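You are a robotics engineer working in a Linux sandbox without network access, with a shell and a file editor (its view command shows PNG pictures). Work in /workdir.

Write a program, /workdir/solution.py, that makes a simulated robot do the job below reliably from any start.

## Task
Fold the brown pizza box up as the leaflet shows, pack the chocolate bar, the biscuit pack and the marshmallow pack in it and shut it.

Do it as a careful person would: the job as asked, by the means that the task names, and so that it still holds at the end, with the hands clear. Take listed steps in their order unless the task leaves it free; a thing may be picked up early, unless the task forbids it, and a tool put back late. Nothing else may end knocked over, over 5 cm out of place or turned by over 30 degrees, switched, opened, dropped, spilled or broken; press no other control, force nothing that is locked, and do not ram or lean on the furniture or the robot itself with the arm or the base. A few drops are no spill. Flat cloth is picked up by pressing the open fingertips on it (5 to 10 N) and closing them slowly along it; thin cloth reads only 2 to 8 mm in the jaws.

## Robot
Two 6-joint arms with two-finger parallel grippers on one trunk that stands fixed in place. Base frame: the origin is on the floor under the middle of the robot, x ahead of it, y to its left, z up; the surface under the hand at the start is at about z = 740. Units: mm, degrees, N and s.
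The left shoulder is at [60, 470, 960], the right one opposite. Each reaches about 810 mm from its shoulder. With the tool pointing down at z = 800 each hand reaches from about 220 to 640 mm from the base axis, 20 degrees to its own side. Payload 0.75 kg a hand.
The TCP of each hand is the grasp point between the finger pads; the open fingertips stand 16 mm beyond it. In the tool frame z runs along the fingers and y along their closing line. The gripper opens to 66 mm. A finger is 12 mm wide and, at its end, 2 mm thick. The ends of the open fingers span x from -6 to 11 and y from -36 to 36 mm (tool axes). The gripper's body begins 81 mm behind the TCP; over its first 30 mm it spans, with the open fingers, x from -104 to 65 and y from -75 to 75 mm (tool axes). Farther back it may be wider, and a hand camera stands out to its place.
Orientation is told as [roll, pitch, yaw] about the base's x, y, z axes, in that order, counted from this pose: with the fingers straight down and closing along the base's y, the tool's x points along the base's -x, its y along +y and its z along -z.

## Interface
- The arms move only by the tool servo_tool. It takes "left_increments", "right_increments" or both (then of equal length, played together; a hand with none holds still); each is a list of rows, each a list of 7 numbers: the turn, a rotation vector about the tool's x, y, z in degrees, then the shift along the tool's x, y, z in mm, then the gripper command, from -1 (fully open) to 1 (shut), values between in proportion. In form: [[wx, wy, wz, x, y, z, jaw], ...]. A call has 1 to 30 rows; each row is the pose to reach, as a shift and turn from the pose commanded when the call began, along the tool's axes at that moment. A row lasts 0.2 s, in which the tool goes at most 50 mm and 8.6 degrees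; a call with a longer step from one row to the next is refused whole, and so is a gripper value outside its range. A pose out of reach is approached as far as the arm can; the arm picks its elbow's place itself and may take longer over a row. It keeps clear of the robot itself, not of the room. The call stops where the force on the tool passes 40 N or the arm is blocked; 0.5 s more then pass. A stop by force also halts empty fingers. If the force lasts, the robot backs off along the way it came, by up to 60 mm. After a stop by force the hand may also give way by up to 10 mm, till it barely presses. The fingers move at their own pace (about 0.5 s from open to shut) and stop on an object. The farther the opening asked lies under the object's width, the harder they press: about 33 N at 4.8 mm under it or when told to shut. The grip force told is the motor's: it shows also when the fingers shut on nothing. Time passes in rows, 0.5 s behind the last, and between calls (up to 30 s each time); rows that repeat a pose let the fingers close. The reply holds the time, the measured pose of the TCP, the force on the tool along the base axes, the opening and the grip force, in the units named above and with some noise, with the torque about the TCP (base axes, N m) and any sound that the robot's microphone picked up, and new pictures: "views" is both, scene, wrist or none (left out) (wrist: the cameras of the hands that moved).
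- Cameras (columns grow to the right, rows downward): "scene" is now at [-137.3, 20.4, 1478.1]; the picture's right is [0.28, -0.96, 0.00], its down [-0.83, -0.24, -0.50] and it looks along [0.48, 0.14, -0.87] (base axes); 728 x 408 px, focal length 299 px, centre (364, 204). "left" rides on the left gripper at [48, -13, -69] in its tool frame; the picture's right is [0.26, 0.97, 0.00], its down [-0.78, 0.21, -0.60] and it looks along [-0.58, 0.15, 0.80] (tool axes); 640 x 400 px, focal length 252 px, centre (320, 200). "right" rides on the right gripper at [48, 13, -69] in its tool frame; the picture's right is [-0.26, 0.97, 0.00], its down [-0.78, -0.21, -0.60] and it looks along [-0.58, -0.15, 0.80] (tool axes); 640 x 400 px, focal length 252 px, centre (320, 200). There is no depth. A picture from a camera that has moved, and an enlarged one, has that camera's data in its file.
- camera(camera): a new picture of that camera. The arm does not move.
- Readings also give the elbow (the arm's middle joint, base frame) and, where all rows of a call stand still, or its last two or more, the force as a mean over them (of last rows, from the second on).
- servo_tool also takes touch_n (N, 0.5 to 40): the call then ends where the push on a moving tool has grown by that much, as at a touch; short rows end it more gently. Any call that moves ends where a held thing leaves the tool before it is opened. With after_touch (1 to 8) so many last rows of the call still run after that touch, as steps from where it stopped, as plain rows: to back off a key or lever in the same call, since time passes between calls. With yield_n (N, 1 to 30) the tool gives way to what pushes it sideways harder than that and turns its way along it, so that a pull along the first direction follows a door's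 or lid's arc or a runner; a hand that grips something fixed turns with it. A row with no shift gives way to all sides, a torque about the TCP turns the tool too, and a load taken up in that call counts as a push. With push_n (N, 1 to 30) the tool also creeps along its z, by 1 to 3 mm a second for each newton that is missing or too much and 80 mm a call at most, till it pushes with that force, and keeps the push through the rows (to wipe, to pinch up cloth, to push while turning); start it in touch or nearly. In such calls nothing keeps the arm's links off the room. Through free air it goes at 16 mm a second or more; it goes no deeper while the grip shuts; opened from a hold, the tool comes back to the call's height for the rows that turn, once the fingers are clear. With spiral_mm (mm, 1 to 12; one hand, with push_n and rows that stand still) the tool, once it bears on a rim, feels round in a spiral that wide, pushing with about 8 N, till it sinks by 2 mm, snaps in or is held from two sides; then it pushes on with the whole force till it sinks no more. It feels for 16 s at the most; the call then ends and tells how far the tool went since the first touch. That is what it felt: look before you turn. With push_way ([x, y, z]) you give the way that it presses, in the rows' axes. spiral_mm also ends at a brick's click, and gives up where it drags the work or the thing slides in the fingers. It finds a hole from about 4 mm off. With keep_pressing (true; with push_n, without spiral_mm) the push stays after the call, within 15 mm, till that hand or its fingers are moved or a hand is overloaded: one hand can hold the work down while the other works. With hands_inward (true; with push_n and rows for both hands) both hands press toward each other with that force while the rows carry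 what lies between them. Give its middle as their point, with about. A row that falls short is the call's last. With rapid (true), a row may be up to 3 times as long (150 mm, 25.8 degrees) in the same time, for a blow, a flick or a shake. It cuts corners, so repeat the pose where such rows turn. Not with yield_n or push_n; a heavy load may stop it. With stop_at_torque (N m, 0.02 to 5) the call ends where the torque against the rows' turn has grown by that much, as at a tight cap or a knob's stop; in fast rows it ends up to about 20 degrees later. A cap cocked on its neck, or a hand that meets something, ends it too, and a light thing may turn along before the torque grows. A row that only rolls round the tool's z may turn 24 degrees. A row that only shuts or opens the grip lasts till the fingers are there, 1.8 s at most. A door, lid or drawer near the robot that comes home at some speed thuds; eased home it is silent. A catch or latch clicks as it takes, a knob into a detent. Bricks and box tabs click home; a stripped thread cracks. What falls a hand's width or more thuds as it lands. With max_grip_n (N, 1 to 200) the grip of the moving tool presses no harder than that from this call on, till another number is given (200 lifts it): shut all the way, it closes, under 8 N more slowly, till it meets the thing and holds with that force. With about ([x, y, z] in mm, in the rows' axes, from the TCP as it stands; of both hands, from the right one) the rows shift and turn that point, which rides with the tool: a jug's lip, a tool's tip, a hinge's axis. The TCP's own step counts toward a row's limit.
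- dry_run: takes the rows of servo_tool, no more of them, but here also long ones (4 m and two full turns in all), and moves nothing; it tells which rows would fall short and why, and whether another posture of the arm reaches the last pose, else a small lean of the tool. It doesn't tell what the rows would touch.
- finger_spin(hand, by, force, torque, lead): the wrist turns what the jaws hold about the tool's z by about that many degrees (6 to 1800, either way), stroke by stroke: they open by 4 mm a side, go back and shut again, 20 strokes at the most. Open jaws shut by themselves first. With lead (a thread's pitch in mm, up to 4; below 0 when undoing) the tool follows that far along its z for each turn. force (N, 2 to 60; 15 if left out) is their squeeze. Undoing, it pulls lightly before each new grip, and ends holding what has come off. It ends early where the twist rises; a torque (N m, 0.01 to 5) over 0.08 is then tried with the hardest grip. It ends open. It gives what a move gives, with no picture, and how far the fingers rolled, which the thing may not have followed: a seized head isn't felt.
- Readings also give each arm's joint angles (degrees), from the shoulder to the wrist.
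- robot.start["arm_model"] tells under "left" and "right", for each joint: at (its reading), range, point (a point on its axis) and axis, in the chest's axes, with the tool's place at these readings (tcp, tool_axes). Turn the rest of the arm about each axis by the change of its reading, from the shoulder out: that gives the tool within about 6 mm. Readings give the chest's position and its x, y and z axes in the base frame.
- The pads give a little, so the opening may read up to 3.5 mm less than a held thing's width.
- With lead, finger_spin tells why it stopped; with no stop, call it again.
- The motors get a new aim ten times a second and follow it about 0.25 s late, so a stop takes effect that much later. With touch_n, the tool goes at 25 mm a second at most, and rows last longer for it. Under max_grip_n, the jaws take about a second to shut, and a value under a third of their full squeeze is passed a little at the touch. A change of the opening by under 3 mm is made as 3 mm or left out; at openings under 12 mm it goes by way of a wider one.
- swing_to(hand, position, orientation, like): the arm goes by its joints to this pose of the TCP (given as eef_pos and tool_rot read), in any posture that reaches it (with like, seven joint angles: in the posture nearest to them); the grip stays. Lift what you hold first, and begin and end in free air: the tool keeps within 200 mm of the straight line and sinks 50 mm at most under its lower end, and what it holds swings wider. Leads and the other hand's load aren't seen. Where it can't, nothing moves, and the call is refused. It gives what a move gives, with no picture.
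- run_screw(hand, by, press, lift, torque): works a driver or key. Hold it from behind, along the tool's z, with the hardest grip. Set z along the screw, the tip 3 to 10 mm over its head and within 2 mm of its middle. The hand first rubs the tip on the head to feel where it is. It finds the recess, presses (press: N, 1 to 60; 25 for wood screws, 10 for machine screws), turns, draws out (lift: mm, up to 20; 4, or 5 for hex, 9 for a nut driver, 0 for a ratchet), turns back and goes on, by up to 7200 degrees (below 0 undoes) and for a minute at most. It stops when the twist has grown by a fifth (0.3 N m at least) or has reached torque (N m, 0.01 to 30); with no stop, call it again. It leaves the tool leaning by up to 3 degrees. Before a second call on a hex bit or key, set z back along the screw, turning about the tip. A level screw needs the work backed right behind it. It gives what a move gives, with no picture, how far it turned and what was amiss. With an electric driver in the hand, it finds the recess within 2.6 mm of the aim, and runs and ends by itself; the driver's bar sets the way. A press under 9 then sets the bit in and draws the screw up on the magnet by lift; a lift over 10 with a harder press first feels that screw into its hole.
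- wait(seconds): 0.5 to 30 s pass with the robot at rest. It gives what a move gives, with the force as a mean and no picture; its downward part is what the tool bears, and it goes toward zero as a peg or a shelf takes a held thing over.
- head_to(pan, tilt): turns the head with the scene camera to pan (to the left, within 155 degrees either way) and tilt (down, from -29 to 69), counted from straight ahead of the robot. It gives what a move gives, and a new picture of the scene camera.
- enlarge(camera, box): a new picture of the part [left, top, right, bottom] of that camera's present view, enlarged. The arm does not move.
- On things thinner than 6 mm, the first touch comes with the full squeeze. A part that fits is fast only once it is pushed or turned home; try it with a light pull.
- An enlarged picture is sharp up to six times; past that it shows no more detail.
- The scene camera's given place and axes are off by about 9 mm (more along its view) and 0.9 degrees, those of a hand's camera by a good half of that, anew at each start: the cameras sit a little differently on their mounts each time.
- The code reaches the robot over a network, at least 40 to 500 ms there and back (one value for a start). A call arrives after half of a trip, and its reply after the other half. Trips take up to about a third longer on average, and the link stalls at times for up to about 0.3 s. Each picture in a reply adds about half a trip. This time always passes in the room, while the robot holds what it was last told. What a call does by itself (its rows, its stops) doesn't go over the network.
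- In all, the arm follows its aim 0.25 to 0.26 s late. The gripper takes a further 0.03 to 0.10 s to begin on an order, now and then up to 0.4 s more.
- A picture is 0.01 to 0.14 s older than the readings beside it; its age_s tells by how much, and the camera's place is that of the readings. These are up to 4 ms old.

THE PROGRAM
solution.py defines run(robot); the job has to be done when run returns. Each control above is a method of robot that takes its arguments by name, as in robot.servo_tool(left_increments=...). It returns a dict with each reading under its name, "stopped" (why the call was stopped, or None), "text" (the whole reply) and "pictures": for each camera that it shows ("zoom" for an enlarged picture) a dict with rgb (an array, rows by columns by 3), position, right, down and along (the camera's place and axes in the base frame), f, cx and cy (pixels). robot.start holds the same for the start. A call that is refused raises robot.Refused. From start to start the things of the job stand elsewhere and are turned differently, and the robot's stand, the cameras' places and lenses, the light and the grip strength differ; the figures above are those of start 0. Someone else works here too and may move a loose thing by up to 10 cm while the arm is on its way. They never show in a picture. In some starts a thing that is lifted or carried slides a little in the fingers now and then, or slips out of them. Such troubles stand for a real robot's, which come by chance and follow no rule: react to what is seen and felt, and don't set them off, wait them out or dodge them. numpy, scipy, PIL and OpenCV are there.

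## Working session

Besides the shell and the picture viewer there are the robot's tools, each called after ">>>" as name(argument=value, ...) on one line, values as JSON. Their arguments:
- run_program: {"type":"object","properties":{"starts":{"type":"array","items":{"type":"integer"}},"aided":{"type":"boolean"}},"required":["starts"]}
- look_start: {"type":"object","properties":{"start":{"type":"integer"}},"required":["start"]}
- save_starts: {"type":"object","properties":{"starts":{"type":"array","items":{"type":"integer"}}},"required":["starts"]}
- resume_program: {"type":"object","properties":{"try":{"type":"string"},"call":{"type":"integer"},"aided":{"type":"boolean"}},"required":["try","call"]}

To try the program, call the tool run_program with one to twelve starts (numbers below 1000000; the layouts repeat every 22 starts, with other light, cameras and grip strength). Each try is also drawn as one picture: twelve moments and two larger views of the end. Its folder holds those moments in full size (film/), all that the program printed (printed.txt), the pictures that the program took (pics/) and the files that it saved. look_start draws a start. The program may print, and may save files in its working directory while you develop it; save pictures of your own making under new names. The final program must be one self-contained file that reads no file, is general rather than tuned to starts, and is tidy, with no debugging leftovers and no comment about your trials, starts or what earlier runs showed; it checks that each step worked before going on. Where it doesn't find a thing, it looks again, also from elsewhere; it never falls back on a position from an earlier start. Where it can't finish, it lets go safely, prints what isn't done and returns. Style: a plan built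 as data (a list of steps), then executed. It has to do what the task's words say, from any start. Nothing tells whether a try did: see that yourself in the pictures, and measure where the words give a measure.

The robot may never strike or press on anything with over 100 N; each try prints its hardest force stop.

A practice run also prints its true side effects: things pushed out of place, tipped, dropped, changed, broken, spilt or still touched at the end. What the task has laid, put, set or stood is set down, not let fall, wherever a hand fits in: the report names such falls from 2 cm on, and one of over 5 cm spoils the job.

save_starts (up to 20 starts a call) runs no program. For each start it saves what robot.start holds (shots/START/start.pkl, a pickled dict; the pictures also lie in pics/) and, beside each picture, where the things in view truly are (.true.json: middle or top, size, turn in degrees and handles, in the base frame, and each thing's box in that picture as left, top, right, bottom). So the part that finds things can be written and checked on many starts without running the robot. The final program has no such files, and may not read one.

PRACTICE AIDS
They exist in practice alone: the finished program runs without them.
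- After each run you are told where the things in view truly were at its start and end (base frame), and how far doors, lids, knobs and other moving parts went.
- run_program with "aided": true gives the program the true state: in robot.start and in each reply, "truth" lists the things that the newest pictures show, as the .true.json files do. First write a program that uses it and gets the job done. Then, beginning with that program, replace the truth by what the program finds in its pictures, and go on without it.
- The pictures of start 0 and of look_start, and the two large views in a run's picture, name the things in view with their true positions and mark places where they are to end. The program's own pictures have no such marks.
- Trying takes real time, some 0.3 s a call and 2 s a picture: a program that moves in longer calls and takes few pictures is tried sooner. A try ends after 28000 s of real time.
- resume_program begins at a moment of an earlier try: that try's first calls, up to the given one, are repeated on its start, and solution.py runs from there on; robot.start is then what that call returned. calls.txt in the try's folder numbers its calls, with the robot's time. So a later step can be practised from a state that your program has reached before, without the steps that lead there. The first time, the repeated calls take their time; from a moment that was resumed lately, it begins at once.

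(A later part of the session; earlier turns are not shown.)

```bash
cd /workdir && cat src/c_card.py src/e_move.py src/g_plan.py
```

```text
# ------------------------------------------------------------------------------------------ the blank

def mirror(points, sx=1, sy=1):
    return [(x * sx, y * sy) for x, y in points]


def across(*points):
    return list(points) + mirror(points[::-1], -1)


CARD = 3.
SIDES = {'right': 1, 'left': -1}
EAR = [(94.5, 93.2), (141.1, 93.2), (141.1, 132), (131.3, 152.4), (94.5, 152.4)]
WING = [(87.3, 151.5), (103.5, 161), (118.5, 177), (127, 192), (130.5, 207), (130.5, 306.5), (87.3, 323)]
TAB = [(34, -201), (67.5, -201), (66.5, -206), (35, -206)]
# Each panel: the panel it hangs on, a point of its crease, the way it lies from there, its flat outlines.
# The floor's angle is how far the tray is rocked up about the back wall's crease.
PANELS = {
    'floor': (None, (0, 96.7), (0, -1), [across((93, -96.6), (93, 96.7))]),
    'front': ('floor', (0, -96.6), (0, -1), [across((93.5, -96.6), (93.5, -147.7))]),
    'rim': ('front', (0, -147.7), (0, -1), [across((89.5, -147.7), (89.5, -154.2))]),
    'inner': ('rim', (0, -154.2), (0, -1), [across((89.4, -154.2), (86.8, -202.3)), TAB, mirror(TAB, -1)]),
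    'back': ('floor', (0, 96.7), (0, 1), [across((92.5, 96.7), (92.5, 147.5))]),
    'lid': ('back', (0, 147.5), (0, 1), [across((87.3, 147.5), (87.3, 331))]),
    'flap': ('lid', (0, 331), (0, 1), [across((83.2, 331), (71, 372.7))])}
for _side, _sign in SIDES.items():
    PANELS[_side + ' side'] = ('floor', (91.5 * _sign, 0), (_sign, 0),
                               [mirror([(91.5, -93.2), (143, -93.2), (143, 93.2), (91.5, 93.2)], _sign)])
    PANELS[_side + ' front ear'] = (_side + ' side', (0, -93.2), (0, -1), [mirror(EAR, _sign, -1)])
    PANELS[_side + ' back ear'] = (_side + ' side', (0, 93.2), (0, 1), [mirror(EAR, _sign)])
    PANELS[_side + ' wing'] = ('lid', (87.3 * _sign, 0), (_sign, 0), [mirror(WING, _sign)])
NAMES = list(PANELS)
# A stretch of the cut edge that faces up when a panel stands: its ends on the flat blank.
CUT_EDGES = {}
for _side, _sign in SIDES.items():
    for _part, _ends in (('side', [(143, -85), (143, 85)]), ('front ear', [(141.1, -103), (141.1, -131)]),
                         ('back ear', [(141.1, 103), (141.1, 131)]), ('wing', [(130.5, 210), (130.5, 303)])):
        CUT_EDGES[f'{_side} {_part}'] = mirror(_ends, _sign)
SWING = {name: (-60, 110) for name in NAMES if 'ear' in name} | {'lid': (-25, 95), 'back': (0, 95), 'front': (0, 95), 'rim': (0, 95)}
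OUTLINES = [(i, np.array(points, float)) for i, name in enumerate(NAMES) for points in PANELS[name][3]]


def panel_frames(angles):
    """For each panel, the rotation and shift from the flat blank to the box frame (angles: one a panel)."""
    R, t = {None: np.eye(3)}, {None: np.zeros(3)}
    for (name, (parent, crease, way, _)), angle in zip(PANELS.items(), angles):
        crease, fold = np.array([*crease, CARD / 2]), turn(np.array([way[1], -way[0], 0]) * angle)
        R[name], t[name] = R[parent] @ fold, R[parent] @ (crease - fold @ crease) + t[parent]
    return np.array([R[name] for name in NAMES]), np.array([t[name] for name in NAMES])


def card_hulls(frames):
    return [np.vstack([np.c_[points, np.full(len(points), z)] for z in (0, CARD)]) @ frames[0][i].T + frames[1][i]
            for i, points in OUTLINES]


def edge_samples(step=5.):
    """Points on the edges of both faces of each panel: their panels, flat places and edge directions."""
    rows = []
    for i, points in OUTLINES:
        for a, b in zip(points, np.roll(points, -1, 0)):
            count = max(1, int(np.linalg.norm(b - a) / step))
            rows += [[i, *(a + (k + .5) / count * (b - a)), z, *unit(b - a), 0] for k in range(count) for z in (0, CARD)]
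    rows = np.array(rows)
    return rows[:, 0].astype(int), rows[:, 1:4], rows[:, 4:]


EDGE_PANEL, EDGE_POINT, EDGE_WAY = edge_samples()


def place(frames, panels, points):
    return np.einsum('nij,nj->ni', frames[0][panels], points) + frames[1][panels]


def on_panel(name, point, angles):
    """Where a point of the flat blank lies when the creases named stand at these angles."""
    return place(panel_frames([angles.get(k, 0.) for k in NAMES]), [NAMES.index(name)], np.array([point], float))[0]


# Each pack: its length, width and height, and the range of its hue (blue over red, counted from the card's).
PACKS = {'chocolate bar': ((125, 40, 17), (.36, 9)), 'biscuit pack': ((125, 42, 22), (-9, .12)),
         'marshmallow pack': ((125, 44, 22), (.12, .36))}


def pack_hull(name, pose, height=0.):
    length, width, tall = PACKS[name][0]
    return block((-length / 2, -width / 2, 0), (length / 2, width / 2, tall)) @ turn(Z * pose[2]).T + [*pose[:2], TABLE + height]


def finger_samples():
    """Points on the outline of the open fingertips (tool frame), edge directions and points inside."""
    rows = []
    for s in (-1, 1):
        near, far = np.array([8.8, 33.3 * s, 17.]), np.array([-1.5, 33.3 * s, 17.])
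        for start, way, spots in ((near, far - near, np.linspace(.2, .8, 6)),
                                  (far, np.array([-.14, 0, -1]), np.linspace(2, 10, 5)),
                                  (near, np.array([.2, .46 * s, -1]), np.linspace(2, 14, 7))):
            rows += [[start + u * way, unit(way), (near + far) / 2 - 10 * Z] for u in spots]
    return np.array(rows).transpose(1, 0, 2)


FINGER_POINT, FINGER_WAY, FINGER_INSIDE = finger_samples()


# --------------------------------------------------------------------------------------------- moving

OPEN = 66.


def limited(last, pose):
    """The pose, or as much of the way to it as one row can go."""
    step, twist = pose[0] - last[0], turn_of(pose[1] @ last[1].T)
    share = 1 / max(1, np.linalg.norm(step) / 49, np.linalg.norm(twist) / 8.4)
    return last[0] + share * step, turn(share * twist) @ last[1]


class Goal:
    """Where a hand is to be: its true pose, its opening and the force it is to exert (base frame).

    What is left out stays as it was. A goal marked free is reached by the joints instead of on a line.
    """

    def __init__(self, p=None, R=None, width=None, push=None, free=False):
        self.p, self.R, self.width, self.push, self.free = p, R, width, push, free

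    def after(self, last):
        return Goal(*[getattr(last, k) if getattr(self, k) is None else getattr(self, k)
                      for k in ('p', 'R', 'width', 'push')], self.free)


class Arms:
    """Moves the hands to true poses, allowing for joint offsets, joint friction and softness."""

    def __init__(self, robot, eye):
        self.robot, self.eye, self.reply = robot, eye, robot.start
        self.goal, self.sent, self.q, self.way, self.clicks = {}, {}, {}, {}, 0
        for hand in HANDS:
            self.take_over(hand, min(OPEN, self.width(hand)))

    def call(self, name, **arguments):
        reply = getattr(self.robot, name)(**arguments)
        DEV.called(reply)  # DEV
        if 'left_eef_pos' in reply:
            self.reply = reply
            self.clicks += ''.join(re.findall('heard.*', reply['text'])).count('click')
        return reply

    def width(self, hand):
        return self.reply[hand + '_grip_width']

    def grip(self, hand):
        return self.reply[hand + '_grasp_force']

    def force(self, hand):
        return np.array(self.reply[hand + '_contact_force'], float)

    def torque(self, hand):
        return np.array(self.reply[hand + '_wrist_torque'], float)

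    def pose(self, hand):
        """Where the hand truly is."""
        return chain(hand, joints_of(hand, *read_pose(self.reply, hand)) + self.eye.offsets(hand))[:2]

    def take_over(self, hand, width):
        """Starts afresh from where the hand is read to be."""
        self.sent[hand] = read_pose(self.reply, hand)
        self.q[hand], self.way[hand] = joints_of(hand, *self.sent[hand]), np.zeros(6)
        self.goal[hand] = Goal(*self.pose(hand), width, np.zeros(3))

    def trim(self, hand):
        """In free air: takes what the hand lies off its goal into the next move."""
        if DEV.fake: return  # DEV
        (p, R), (p_goal, R_goal) = read_pose(self.reply, hand), chain(hand, self.q[hand])[:2]
        self.sent[hand] = (self.sent[hand][0] + .8 * (p - p_goal), turn(.8 * turn_of(R @ R_goal.T)) @ self.sent[hand][1])

    def rows(self, hand, goals, speed, spin):
        rows, last = [], self.goal[hand]
        for goal in goals:
            goal = goal.after(last)
            if goal.free:
                qa, qb = joints_of(hand, last.p, last.R), joints_of(hand, goal.p, goal.R)

                def between(u):
                    return chain(hand, qa + u * (qb - qa))[:2]
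            else:
                def between(u):
                    return last.p + u * (goal.p - last.p), turn(u * turn_of(goal.R @ last.R.T)) @ last.R
            poses = [between(u) for u in np.linspace(0, 1, 9)]
            count = 8 * max(max(np.linalg.norm(b[0] - a[0]) / speed, np.linalg.norm(turn_of(b[1] @ a[1].T)) / spin)
                            for a, b in zip(poses, poses[1:]))
            count = max(1, int(np.ceil(max(count, np.linalg.norm(goal.push - last.push) / 7) - 1e-3)))
            rows += [Goal(*between(u), goal.width, last.push + u * (goal.push - last.push))
                     for u in np.arange(1, count + 1) / count]
            last = goal
        return rows

    def command(self, hand, goal):
        """The pose to ask for, so that the hand comes to its goal."""
        q = joints_of(hand, goal.p, goal.R) - self.eye.offsets(hand)
        self.way[hand] = np.clip(self.way[hand] * (not goal.push.any()) + wrap(q - self.q[hand]) / .1, -1, 1)
        self.q[hand] = q
        if DEV.fake: return goal.p, goal.R  # DEV
        p, _, points, axes = chain(hand, q)
        lead = PLAY * self.way[hand] + np.cross(axes, p - points) @ goal.push / 1000 / STIFFNESS
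        lead[1] -= .23 + .0031 * (np.linalg.norm((p - SHOULDER[hand])[:2]) - 450)
        lead[4] -= .12
        return chain(hand, q + lead)[:2]

    def move(self, paths, speed=28., spin=6.5, views=None, carrying=False, **options):
        """Takes each hand named through its goals; a hand that presses on something keeps pressing, even after a stop."""
        paths = {hand: self.rows(hand, goals, speed, spin) for hand, goals in paths.items()}
        holding = {hand: goal for hand, goal in self.goal.items() if hand not in paths and goal.push.any()}
        paths.update({hand: [goal] for hand, goal in holding.items()})
        count = max(map(len, paths.values()))
        for first in range(0, count, 30):
            arguments = dict(options, views=views) if views and first + 30 >= count else dict(options)
            for hand, rows in paths.items():
                (p0, R0), increments = self.sent[hand], []
                for k in range(first, min(count, first + 30)):
                    self.goal[hand] = goal = rows[min(k, len(rows) - 1)]
                    self.sent[hand] = p, R = limited(self.sent[hand], self.command(hand, goal))
                    increments.append(np.r_[turn_of(R0.T @ R), R0.T @ (p - p0), 1 - 2 * goal.width / OPEN].tolist())
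                arguments[hand + '_increments'] = increments
            reply = self.call('servo_tool', **arguments)
            trouble = reply['stopped'] or ''.join(re.findall('.*out of reach.*', reply['text']))
            if trouble:
                row = re.search(r'row (\d+)', trouble)
                done = first + (int(row[1]) if row else 0)
                rest = {hand: rows[min(done, len(rows) - 1):] for hand, rows in paths.items()}
                for hand in paths:
                    self.take_over(hand, rest[hand][0].width)
                self.goal.update(holding)
                if carrying or not row or 'held thing' not in trouble:
                    raise Stopped(f'a move ended early: {trouble}')
                return self.move(rest, speed, spin, views, **options)
        return reply

    def attempt(self, paths, **options):
        """A move that may well be stopped; tells whether it ran to its end."""
        try:
            return bool(self.move(paths, **options))
        except Stopped:
            return False



# ------------------------------------------------------------------------------------------- the plan

CLOSE, NEAR = (10, 14, 3.5), (14, 20, 20)               # how near its station the box has to be: x, y, yaw
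TRIES = 4
TRIES = 3  # DEV
# Each step: what it does, how near its station the box is brought first (None: left where it is), action, arguments.
PLAN = [
    ('find the blank', None, Job.survey, ()),
    ('find where the hands truly are', None, Job.calibrate, ()),
    ('make room for the box', None, Job.make_room, ()),
    ('stand the right side up', CLOSE, Job.stand_side, ('right',)),
    ('stand the left side up', CLOSE, Job.stand_side, ('left',)),
    ('fold the right front ear in', CLOSE, Job.fold_ear, ('right', -1)),
    ('fold the left front ear in', CLOSE, Job.fold_ear, ('left', -1)),
    ('fold the right back ear in', CLOSE, Job.fold_ear, ('right', 1)),
    ('fold the left back ear in', CLOSE, Job.fold_ear, ('left', 1)),
    ('raise the front wall', CLOSE, Job.raise_front, ()),
    ('roll the inner wall over and lock its tabs', None, Job.roll_inner, ()),
    ('crease the back wall and fold the flap', CLOSE, Job.raise_back, ()),
    ('fold the left wing', CLOSE, Job.stand_wing, ('left',)),
    ('fold the right wing', CLOSE, Job.stand_wing, ('right',)),
    ('raise the back wall', CLOSE, Job.lift_lid, ()),
    ('pack the chocolate bar', NEAR, Job.pack, ('chocolate bar', -42, 0)),
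    ('pack the biscuit pack', None, Job.pack, ('biscuit pack', 20, -27)),
    ('pack the marshmallow pack', None, Job.pack, ('marshmallow pack', 51, -4)),
    ('shut the lid and tuck its flap in', None, Job.shut, ())]


def perform(robot, job, words, slack, action, arguments):
    """Does a step; after a failure the hands withdraw, the box is looked at anew and the step begins again."""
    for attempt in range(TRIES):
        try:
            if attempt and job.overview:
                job.recheck(*job.eye.limp)
            if slack:
                job.drag(np.array(slack) / (1.4 if attempt else 1))
            action(job, *arguments)
            return True
        except (Failed, robot.Refused) as trouble:
            print(f'{words}: {trouble}')
            DEV.trouble(job)  # DEV
            job.withdraw()
    return False


def run(robot):
    job = Job(robot)
    for k, step in enumerate(PLAN):
        if not perform(robot, job, *step):
            print('Not done:', '; '.join(words for words, *_ in PLAN[k:]))
            return
    print('The box is folded, packed and shut.')
```

```bash
cd /workdir && cat src/d_eye.py
```

```text
# --------------------------------------------------------------------------------------------- seeing

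BROWN, GREY, GREEN = (.16, -.27), (0, .02), (-.2, -.17)  # card, robot's plate and table: logs of red and blue over green
CELL = 4.
MAP = np.dstack(np.mgrid[100:900:CELL, -600:600:CELL])  # x and y of each cell in a map of the table


def disc(radius):
    return cv2.getStructuringElement(cv2.MORPH_ELLIPSE, (2 * radius + 1,) * 2)


def beyond_box(yaw, size):
    """For a patch of a map, how far each cell lies outside a turned rectangle in its middle."""
    return (abs(np.dstack(np.mgrid[-24:25, -24:25]) * CELL @ turn(Z * yaw)[:2, :2]) - np.array(size) / 2).max(2)


def cells(points):
    """Where points lie on a map: column, row."""
    return (points[..., 1::-1] - MAP[0, 0, ::-1]) / CELL


def footprint(hulls):
    """A map with 1 under these convex pieces."""
    mask = np.zeros(MAP.shape[:2], np.uint8)
    for hull in hulls:
        cv2.fillConvexPoly(mask, cv2.convexHull(np.int32(np.round(cells(hull)))), 1)
    return mask


def share_of(values, shape):
    """For each cell of a map, the weighted mean of its values under a shape that is laid there."""
    return cv2.filter2D(values, -1, np.float32(shape / abs(shape).sum()), borderType=cv2.BORDER_CONSTANT)


class View:
    """A picture with its camera's data (a hand camera's in the tool frame) and the readings of the arms."""

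    def __init__(self, camera, picture, reply, gains):
        self.camera, self.rgb = camera, np.asarray(picture['rgb'])
        self.size = np.array(self.rgb.shape[1::-1])
        self.f, self.centre = picture['f'], np.array([picture['cx'], picture['cy']]) - .5
        self.p = np.array(picture['position'], float)
        self.C = Rotation.from_matrix(np.c_[picture['right'], picture['down'], picture['along']]).as_matrix()
        self.q = {hand: joints_of(hand, *read_pose(reply, hand)) for hand in HANDS}
        self.widths = {hand: reply[hand + '_grip_width'] for hand in HANDS}
        self.open = camera in HANDS and self.widths[camera] > 65.3
        if camera in HANDS:
            p, R = read_pose(reply, camera)
            self.p, self.C = R.T @ (self.p - p), R.T @ self.C
        self.hidden = np.zeros(2 * self.size[::-1], np.uint8)
        self.develop(gains)

    def develop(self, gains):
        self.smooth = cv2.GaussianBlur(np.float32(self.rgb * gains), (0, 0), .8) + 6
        red, self.green, blue = cv2.split(self.smooth)
        self.redness, self.blueness = np.log(red / self.green), np.log(blue / self.green)
        self.brown = 2 * red - self.green - blue
        self.tone = np.clip(np.minimum(self.redness, -.04 - self.blueness) / .08, -1, 1)    # 1 on card, -1 off it

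    def project(self, pose, points):
        d = (points - pose[0]) @ pose[1]
        return self.centre + self.f * d[..., :2] / np.maximum(d[..., 2:], 1)

    def normals(self, pose, points, ways):
        uv = self.project(pose, points)
        n = (self.project(pose, points + .2 * ways) - uv)[:, ::-1] * [1, -1]
        return uv, n / (np.linalg.norm(n, axis=1)[:, None] + 1e-9)

    @staticmethod
    def sample(image, uv):
        uv = np.float32(uv)
        return cv2.remap(image, uv[..., 0], uv[..., 1], cv2.INTER_LINEAR)

    def profiles(self, image, uv, n, steps):
        line = uv[:, None] + n[:, None] * steps[:, None]
        return np.mean([self.sample(image, line + o * n[:, None, ::-1] * [1, -1]) for o in (-1.5, 0, 1.5)], 0)

    def silhouette(self, pose, hulls):
        """Convex pieces as this camera should see them, drawn at twice the picture's size."""
        mask = np.zeros(2 * self.size[::-1], np.uint8)
        for Q in hulls:
            depth = (Q - pose[0]) @ pose[1][:, 2] - 20
            a, b = np.nonzero((depth[:, None] > 0) & (depth <= 0))
            Q = np.vstack([Q[depth > 0], Q[a] + (Q[b] - Q[a]) * (depth[a] / (depth[a] - depth[b]))[:, None]])
            if len(Q) > 2:
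                cv2.fillConvexPoly(mask, cv2.convexHull(np.int32(self.project(pose, Q) * 8 + 2)), 1, shift=2)
        return mask

    def card_edges(self, pose, frames, reach):
        """Matches the outline of the blank with steps from card to table: samples, normals, places found."""
        mask, points = self.silhouette(pose, card_hulls(frames)), place(frames, EDGE_PANEL, EDGE_POINT)
        uv, n = self.normals(pose, points, place(frames, EDGE_PANEL, EDGE_POINT + EDGE_WAY) - points)

        def covered(d, mask=mask):
            at = np.clip(np.round((uv + n * d) * 2 + .5), 0, 2 * self.size - 1).astype(int)
            return mask[at[:, 1], at[:, 0]] > 0
        n *= np.where(covered(3), -1, 1)[:, None]
        seen = np.nonzero(((points - pose[0]) @ pose[1][:, 2] > 30) & (uv > 6).all(1) & (uv < self.size - 7).all(1)
                          & covered(-2) & ~(covered(1) | covered(3) | covered(5) | covered(0, self.hidden)))[0]
        uv, n, self.expected = uv[seen], n[seen], len(seen)
        if not len(seen):
            return seen, n, uv
        steps = np.arange(-reach - 4, reach + 4.1, .5)
        tone = self.profiles(self.tone, uv, n, steps)
        total, k, rows = np.cumsum(tone, 1), np.arange(8, len(steps) - 8), np.arange(len(seen))
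        score = np.minimum(total[:, k - 1] - total[:, k - 8], total[:, k] - total[:, k + 7]) / 7
        score *= (tone[:, k] > 0) & (tone[:, k + 1] <= 0)
        best = np.argmax((score > .2) * (1.5 - abs(steps[k]) / reach + .3 * score), 1)
        uv = uv + n * steps[k[best], None]
        fall = -np.diff(self.profiles(self.brown, uv, n, np.arange(-4, 3.1, .5)))
        fall = np.maximum(fall - .4 * fall.max(1)[:, None], 0) + 1e-6
        uv += n * (fall @ np.arange(-3.75, 3, .5) / fall.sum(1))[:, None]
        found = (score[rows, best] > .2) & (self.sample(self.hidden, 2 * uv[None])[0] == 0)
        return seen[found], n[found], uv[found]

    def finger_normals(self, mount):
        uv, n = self.normals(mount, FINGER_POINT, FINGER_WAY)
        return uv, n * np.sign(((uv - self.project(mount, FINGER_INSIDE)) * n).sum(1))[:, None]

    def finger_edges(self, mount, reach=4):
        uv, n = self.finger_normals(mount)
        steps = np.arange(-reach - 1, reach + 1.1, .25)
        light = self.profiles(self.green, uv, n, steps)
        rise = light[:, 8:] - light[:, :-8]
        weight = np.maximum(rise - .6 * rise.max(1)[:, None], 0)
        shift = (weight * steps[4:-4]).sum(1) / (weight.sum(1) + 1e-9)
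        found = np.nonzero(rise.max(1) > 25)[0]
        return found, n[found], (uv + n * shift[:, None])[found]

    def find_fingers(self):
        """The shift of the camera on its mount at which the open fingertips are where the picture has them."""
        n = self.finger_normals((self.p, self.C))[1]
        grid = np.stack(np.meshgrid(*[np.arange(-r, r + .1) for r in (12, 11, 18)]), -1).reshape(-1, 1, 3)
        uv = self.project((self.p, self.C), FINGER_POINT - grid)
        light = np.log(self.green)
        contrast = np.clip(self.sample(light, uv + 2.5 * n) - self.sample(light, uv - 2.5 * n), -.6, .6)
        return grid[contrast.mean(1).argmax(), 0]


class Eye:
    """One running estimate, with its covariance, of all that the pictures tell.

    It holds the scene camera's error, each arm's joint offsets and camera mount, the pose of the box
    and the angle of each crease.
    """
    ERROR = {'scene': np.arange(0, 6), 'left': np.arange(6, 18), 'right': np.arange(18, 30)}
    BOX, ANGLES = np.arange(30, 33), np.arange(33, 33 + len(NAMES))

    def __init__(self):
        arm = [1.2, .7, .7, 2, 2, 2, 4, 4, 7, .4, .4, .4]
        spread = np.array([6, 6, 12, .7, .7, .7] + 2 * arm + [.01] * (3 + len(NAMES)))
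        self.x, self.P = np.zeros(len(spread)), np.diag(spread ** 2)
        self.mounted, self.limp, self.gains = set(), set(), {camera: np.ones(3) for camera in self.ERROR}
        self.carried = []

    def see(self, camera, picture, reply):
        return View(camera, picture, reply, self.gains[camera])

    def balance(self, view, hulls, colour):
        """Takes the colour cast out of a camera's pictures, by a thing whose colour is known."""
        light = np.log(view.rgb[view.silhouette(self.camera(view), hulls)[::2, ::2] > 0] + 1.)
        if len(light) > 500:
            self.gains[view.camera] = np.exp([colour[0], 0, colour[1]] - np.median(light - light[:, 1:2], 0))
            view.develop(self.gains[view.camera])

    def state(self):
        return self.x.copy(), self.P.copy(), set(self.mounted)

    def restore(self, state):
        self.x, self.P, self.mounted = (part.copy() for part in state)

    def offsets(self, hand):
        return self.x[self.ERROR[hand][:6]]

    def box(self, x=None):
        cx, cy, yaw = (self.x if x is None else x)[self.BOX]
        return np.array([cx, cy, TABLE]), turn(Z * yaw)

    def box_hulls(self, pose=None):
        cx, cy, yaw = self.x[self.BOX] if pose is None else pose
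        return [hull @ turn(Z * yaw).T + [cx, cy, TABLE] for hull in card_hulls(panel_frames(self.x[self.ANGLES]))]

    def index(self, name):
        return self.ANGLES[NAMES.index(name)]

    def angle(self, name):
        return self.x[self.index(name)]

    def doubt(self, name):
        return self.P[self.index(name), self.index(name)] ** .5

    def expect(self, name, angle, spread):
        self.forget([self.index(name)], [angle], [spread])

    def forget(self, indices, values, spreads):
        self.x[indices], self.P[indices], self.P[:, indices] = values, 0, 0
        self.P[indices, indices] = np.square(spreads)

    def loosen(self, shift, yaw):
        """Allows for the box, and the panels that hang in the air, having moved."""
        self.P[self.BOX, self.BOX] += np.square([shift, shift, yaw])
        for name in self.limp:
            self.P[self.index(name), self.index(name)] += 25

    def slacken(self, hand):
        """Allows for an arm's joint offsets having changed with its posture."""
        joints = self.ERROR[hand][:6]
        self.P[joints, joints] += np.square([.15, .15, .15, .4, .4, .4])

    def mount(self, view, x):
        e = x[self.ERROR[view.camera]]
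        return view.p + e[6:9], turn(e[9:]) @ view.C

    def camera(self, view, x=None):
        """Where the camera of a view truly is, in the base frame."""
        x = self.x if x is None else x
        e = x[self.ERROR[view.camera]]
        if view.camera == 'scene':
            return view.p + view.C @ e[:3], view.C @ turn(e[3:])
        (p, R), (pm, C) = chain(view.camera, view.q[view.camera] + e[:6])[:2], self.mount(view, x)
        return p + R @ pm, R @ C

    def scene(self, view, x):
        """The camera in the box frame and the panels' frames; x ends with this picture's own small error."""
        (p, C), (origin, B) = self.camera(view, x), self.box(x)
        return (B.T @ (p + x[-6:-3] - origin), B.T @ turn(x[-3:]) @ C), panel_frames(x[self.ANGLES])

    def hide_arms(self, view):
        hulls = [hull for hand in HANDS for k, hull in enumerate(arm_hulls(hand, view.q[hand] + self.offsets(hand), view.widths[hand]))
                 if hand != view.camera or k < 2] + [PLATE_HULL] + self.carried
        view.hidden = cv2.dilate(view.silhouette(self.camera(view), hulls), np.ones((17, 17)))

    def update(self, view, reaches=(14, 8, 4, 3)):
        """Fits the estimate to a picture; gives the share of the box's outline that matches."""
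        if view.open and view.camera not in self.mounted:
            self.forget(self.ERROR[view.camera][6:9], view.find_fingers(), [2, 2, 3])
            self.mounted.add(view.camera)
        self.hide_arms(view)
        own = np.array([.3] * 3 + [.1] * 3) * (1 if view.camera in HANDS else .1)
        prior = np.r_[self.x, np.zeros(6)]
        known = np.diag(np.r_[self.x * 0, own ** -2])
        known[:-6, :-6] = np.linalg.inv(self.P)
        x, free = prior.copy(), np.r_[self.ERROR[view.camera], self.BOX, self.ANGLES, -6:0]
        for reach in reaches:
            seen, normal, goal = view.card_edges(*self.scene(view, x), reach)
            tips = view.finger_edges(self.mount(view, x)) if view.open else None

            def misses(x):
                pose, frames = self.scene(view, x)
                miss = ((view.project(pose, place(frames, EDGE_PANEL[seen], EDGE_POINT[seen])) - goal) * normal).sum(1)
                if tips:
                    uv = view.project(self.mount(view, x), FINGER_POINT[tips[0]])
                    miss = np.r_[miss, ((uv - tips[2]) * tips[1]).sum(1)]
                return miss
            start, first = x, misses(x)
            J = np.zeros((len(first), len(x)))
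            for i in free:
                J[:, i] = (misses(x + .01 * np.eye(len(x))[i]) - first) / .01
            for scale in np.geomspace(reach / 2, max(reach / 6, .7), 5):
                miss = first + J @ (x - start)
                weight = (1 + (miss / scale) ** 2) ** -2 / (6.3 * scale)
                A = known + J.T @ (J * weight[:, None])
                x = x - np.linalg.solve(A, J.T @ (weight * miss) + known @ (x - prior))
        self.x, self.P = x[:-6], np.linalg.inv(A)[:-6, :-6]
        share = (abs(miss[:len(seen)]) < 1.5).sum() / max(10, view.expected)
        self.share = share  # DEV
        self.last = view, x, goal, miss[:len(seen)]  # DEV
        return share

    def calibrate(self, views):
        """Fits pictures from the two hands in turn, three times over; gives their shares, a column for each hand."""
        spread = self.P.copy()
        for k, view in enumerate(views):
            if k < 2:
                self.balance(view, self.box_hulls(), BROWN)
            view.develop(self.gains[view.camera])
            self.update(view, (14, 8, 4, 3) if k > 1 else (36, 24, 14, 8, 4, 3))
        for order in (-1, 1):
            self.P = spread.copy()
            shares = [self.update(view) for view in views[::order]]
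        return np.reshape(shares, (-1, 2))

    def flutes(self, view, name, angles):
        """The angle, among these, at which the panel's cut edge shows its flutes best; None if it shows at none."""
        ends = np.c_[CUT_EDGES[name], [CARD / 2] * 2]
        points = np.linspace(*ends, int(np.linalg.norm(ends[1] - ends[0])))
        light, x, ripple = np.log(view.smooth.sum(2)), np.r_[self.x, np.zeros(6)], []
        for x[self.index(name)] in angles:
            pose, frames = self.scene(view, x)
            uv = view.project(pose, place(frames, [NAMES.index(name)] * len(points), points))[None]
            line, seen = view.sample(light, uv)[0], view.sample(view.hidden, 2 * uv)[0] == 0
            swing = np.minimum(abs(line - cv2.blur(line, (1, 9))[:, 0]), .2)
            ripple.append((swing * seen).sum() / max(seen.sum(), 20))
        ripple = np.array(ripple)
        weight = np.maximum(ripple - .6 * ripple.max(), 0) * (abs(angles - angles[ripple.argmax()]) < 8)
        self.ripple = ripple  # DEV
        if ripple.max() > max(.055, 4 * np.median(ripple)):
            return weight @ angles / weight.sum()

    def overlap(self, view, x):
        """How much of the box's outline, as it should be seen, is filled with card."""
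        pose, frames = self.scene(view, np.r_[x, np.zeros(6)])
        return (view.tone * (view.silhouette(pose, card_hulls(frames)) > view.hidden)[::2, ::2]).sum()

    def search(self, view, names, shift):
        """Tries the box in many places and these creases at many angles, for a start from which a fit succeeds."""
        self.hide_arms(view)
        steps = [([self.index(name)], np.arange(*SWING.get(name, (-5, 125)), 5.)[:, None], 0) for name in names]
        if {'back', 'lid'} <= set(names):
            steps.insert(0, ([self.index('back'), self.index('lid')], np.mgrid[0:91:10, -10:91:10].reshape(2, -1).T, 0))
        steps += [([i], np.linspace(-span, span, 13)[:, None], 1) for i, span in zip(self.BOX, (shift, shift, shift / 4))]
        for _ in range(3):
            for i, values, relative in steps:
                tries = np.tile(self.x, (len(values) + 1, 1))
                tries[1:, i] = values + relative * self.x[i]
                self.x = max(tries, key=lambda x: self.overlap(view, x) - view.f / 2400 * abs(x[i] - self.x[i]).sum())
        for name in names:
            self.expect(name, self.angle(name), max(5, self.doubt(name)))

    def table_map(self, view, image, height=0.):
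        """A picture laid on the table, as a map."""
        return view.sample(image, view.project(self.camera(view), np.dstack([MAP, np.full(MAP.shape[:2], TABLE + height)])))

    def find_box(self, view, turns):
        """Seeks the box all over the table, folded as it is thought to be and turned by these angles; gives the fit, up to 1."""
        self.hide_arms(view)
        card = (view.redness > 0) & (view.redness < .33) & (view.blueness < -.1) & (view.blueness > -.55)
        seen = self.table_map(view, np.float32((card * 1. - (view.redness < GREEN[0] / 2)) * (view.hidden[::2, ::2] == 0)), CARD)
        lens, hulls = self.camera(view)[0] - self.box()[0] - CARD * Z, card_hulls(panel_frames(self.x[self.ANGLES]))
        best = (-np.inf,)
        for yaw in self.x[self.BOX[2]] + turns:
            shape = np.zeros((201, 201), np.uint8)
            for hull in hulls:
                rays = hull @ turn(Z * yaw).T - CARD * Z - lens
                shadow = lens[:2] - rays[:, :2] * lens[2] / rays[:, 2:]
                cv2.fillConvexPoly(shape, cv2.convexHull(np.int32(np.round(shadow[:, ::-1] / CELL + 100))), 1)
            score = share_of(seen, 2. * shape - cv2.dilate(shape, np.ones((9, 9))))
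            best = max(best, (score.max(), *MAP[np.unravel_index(score.argmax(), score.shape)], yaw))
        self.forget(self.BOX, best[1:], [20, 20, 4])
        return best[0]

    def in_sight(self, view):
        """The pixels that show neither the robot nor the box."""
        self.hide_arms(view)
        box = cv2.dilate(view.silhouette(self.camera(view), self.box_hulls()), np.ones((7, 7)))
        return (box | view.hidden)[::2, ::2] == 0

    def solid(self, view, height=0.):
        """A map with 1 wherever a thing shows on the table, other than the box."""
        return np.float32(self.table_map(view, np.float32(self.in_sight(view) & (view.redness > GREEN[0] / 2)), height) > .5)

    def bulk(self, view):
        """The same for things that are too large for a pack, as the leaflet is."""
        solid = self.solid(view)
        return solid * cv2.dilate(cv2.erode(solid, disc(18)), disc(27))

    def bare(self, view):
        """The same for the bare table; the floor beside it is darker, or less green."""
        green = np.float32(self.in_sight(view) & (np.hypot(view.redness - GREEN[0], view.blueness - GREEN[1]) < .08))
        green, light = self.table_map(view, green) > .5, self.table_map(view, np.log(view.green))
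        around = green & (np.linalg.norm(MAP - self.x[self.BOX[:2]], axis=2) < 350)
        return np.float32(green & (abs(light - np.median(light[around])) < .28))

    def pack_colour(self, view, name):
        """For each pixel: 1 if it has the colour of that pack, -1 if that of the table, else 0."""
        glare = view.rgb[..., 0] > 246                  # its red is stronger than the picture tells
        red, blue = np.where(glare, .06, view.redness - BROWN[0]), view.blueness - BROWN[1]
        hue, (low, high) = blue - np.minimum(red, .1), PACKS[name][1]
        return np.float32(np.where((red < -.14) & (red + blue < 0), -1, (low < hue) & (hue < high) & (red > -.12)))

    def seek_pack(self, view, name, colour):
        """The place that has most of that pack's colour, and least around it that is not the table: x, y, yaw."""
        own = self.table_map(view, np.float32(colour > 0), 12) * (1 - cv2.dilate(self.bulk(view), disc(3))) * (MAP[..., 0] > PLATE[0])
        other, best = self.solid(view, 12), (-np.inf,)
        for yaw in range(0, 180, 6):
            beyond = beyond_box(yaw, PACKS[name][0][:2])
            score = share_of(own, beyond < 0) - .8 * share_of(other, (beyond > 14) & (beyond < 30))
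            best = max(best, (score.max(), *MAP[np.unravel_index(score.argmax(), score.shape)], yaw))
        return np.array(best[1:], float)

    def fit_pack(self, view, name, pose=None):
        """Shifts a pack's outline till it covers most of its colour; gives the pose and how well it fits, up to 1."""
        colour, camera = self.pack_colour(view, name) * self.in_sight(view), self.camera(view)
        pose = self.seek_pack(view, name, colour) if pose is None else pose

        def cover(pose):
            mask = view.silhouette(camera, [pack_hull(name, pose)])[::2, ::2] > 0
            return colour[mask].sum(), max((view.hidden[::2, ::2][mask] == 0).sum(), .85 * mask.sum(), 250)
        for step in (12, 8, 5, 3, 3, 2, 1, 1, .5):
            for way in (turn(Z * pose[2]) * [1, 1, .7]).T:
                pose = max((pose + k * step * way for k in (0, -1, 1)), key=lambda pose: cover(pose)[0])
        return pose, np.divide(*cover(pose))

    def in_tray(self, view, name):
        """How much of that pack's top shows in the tray, up to about 1. Card in shade is as yellow as a pack, but darker."""
        (origin, B), (length, width, _) = self.box(), PACKS[name][0]
        self.hide_arms(view)
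        box, tray = [(view.silhouette(self.camera(view), hulls) > view.hidden)[::2, ::2]
                     for hulls in (self.box_hulls(), [block((-89, -89, 54), (89, 89, 54)) @ B.T + origin])]
        light, blue = view.green / np.median(view.green[box]), view.blueness - BROWN[1]
        own = (self.pack_colour(view, name) > 0) & ((blue > .38) | (light > 1.45) | (light > 1.1) & (abs(blue) > .12))
        return own[tray].sum() / max(1, tray.sum()) * 178 ** 2 / (length * width)
```

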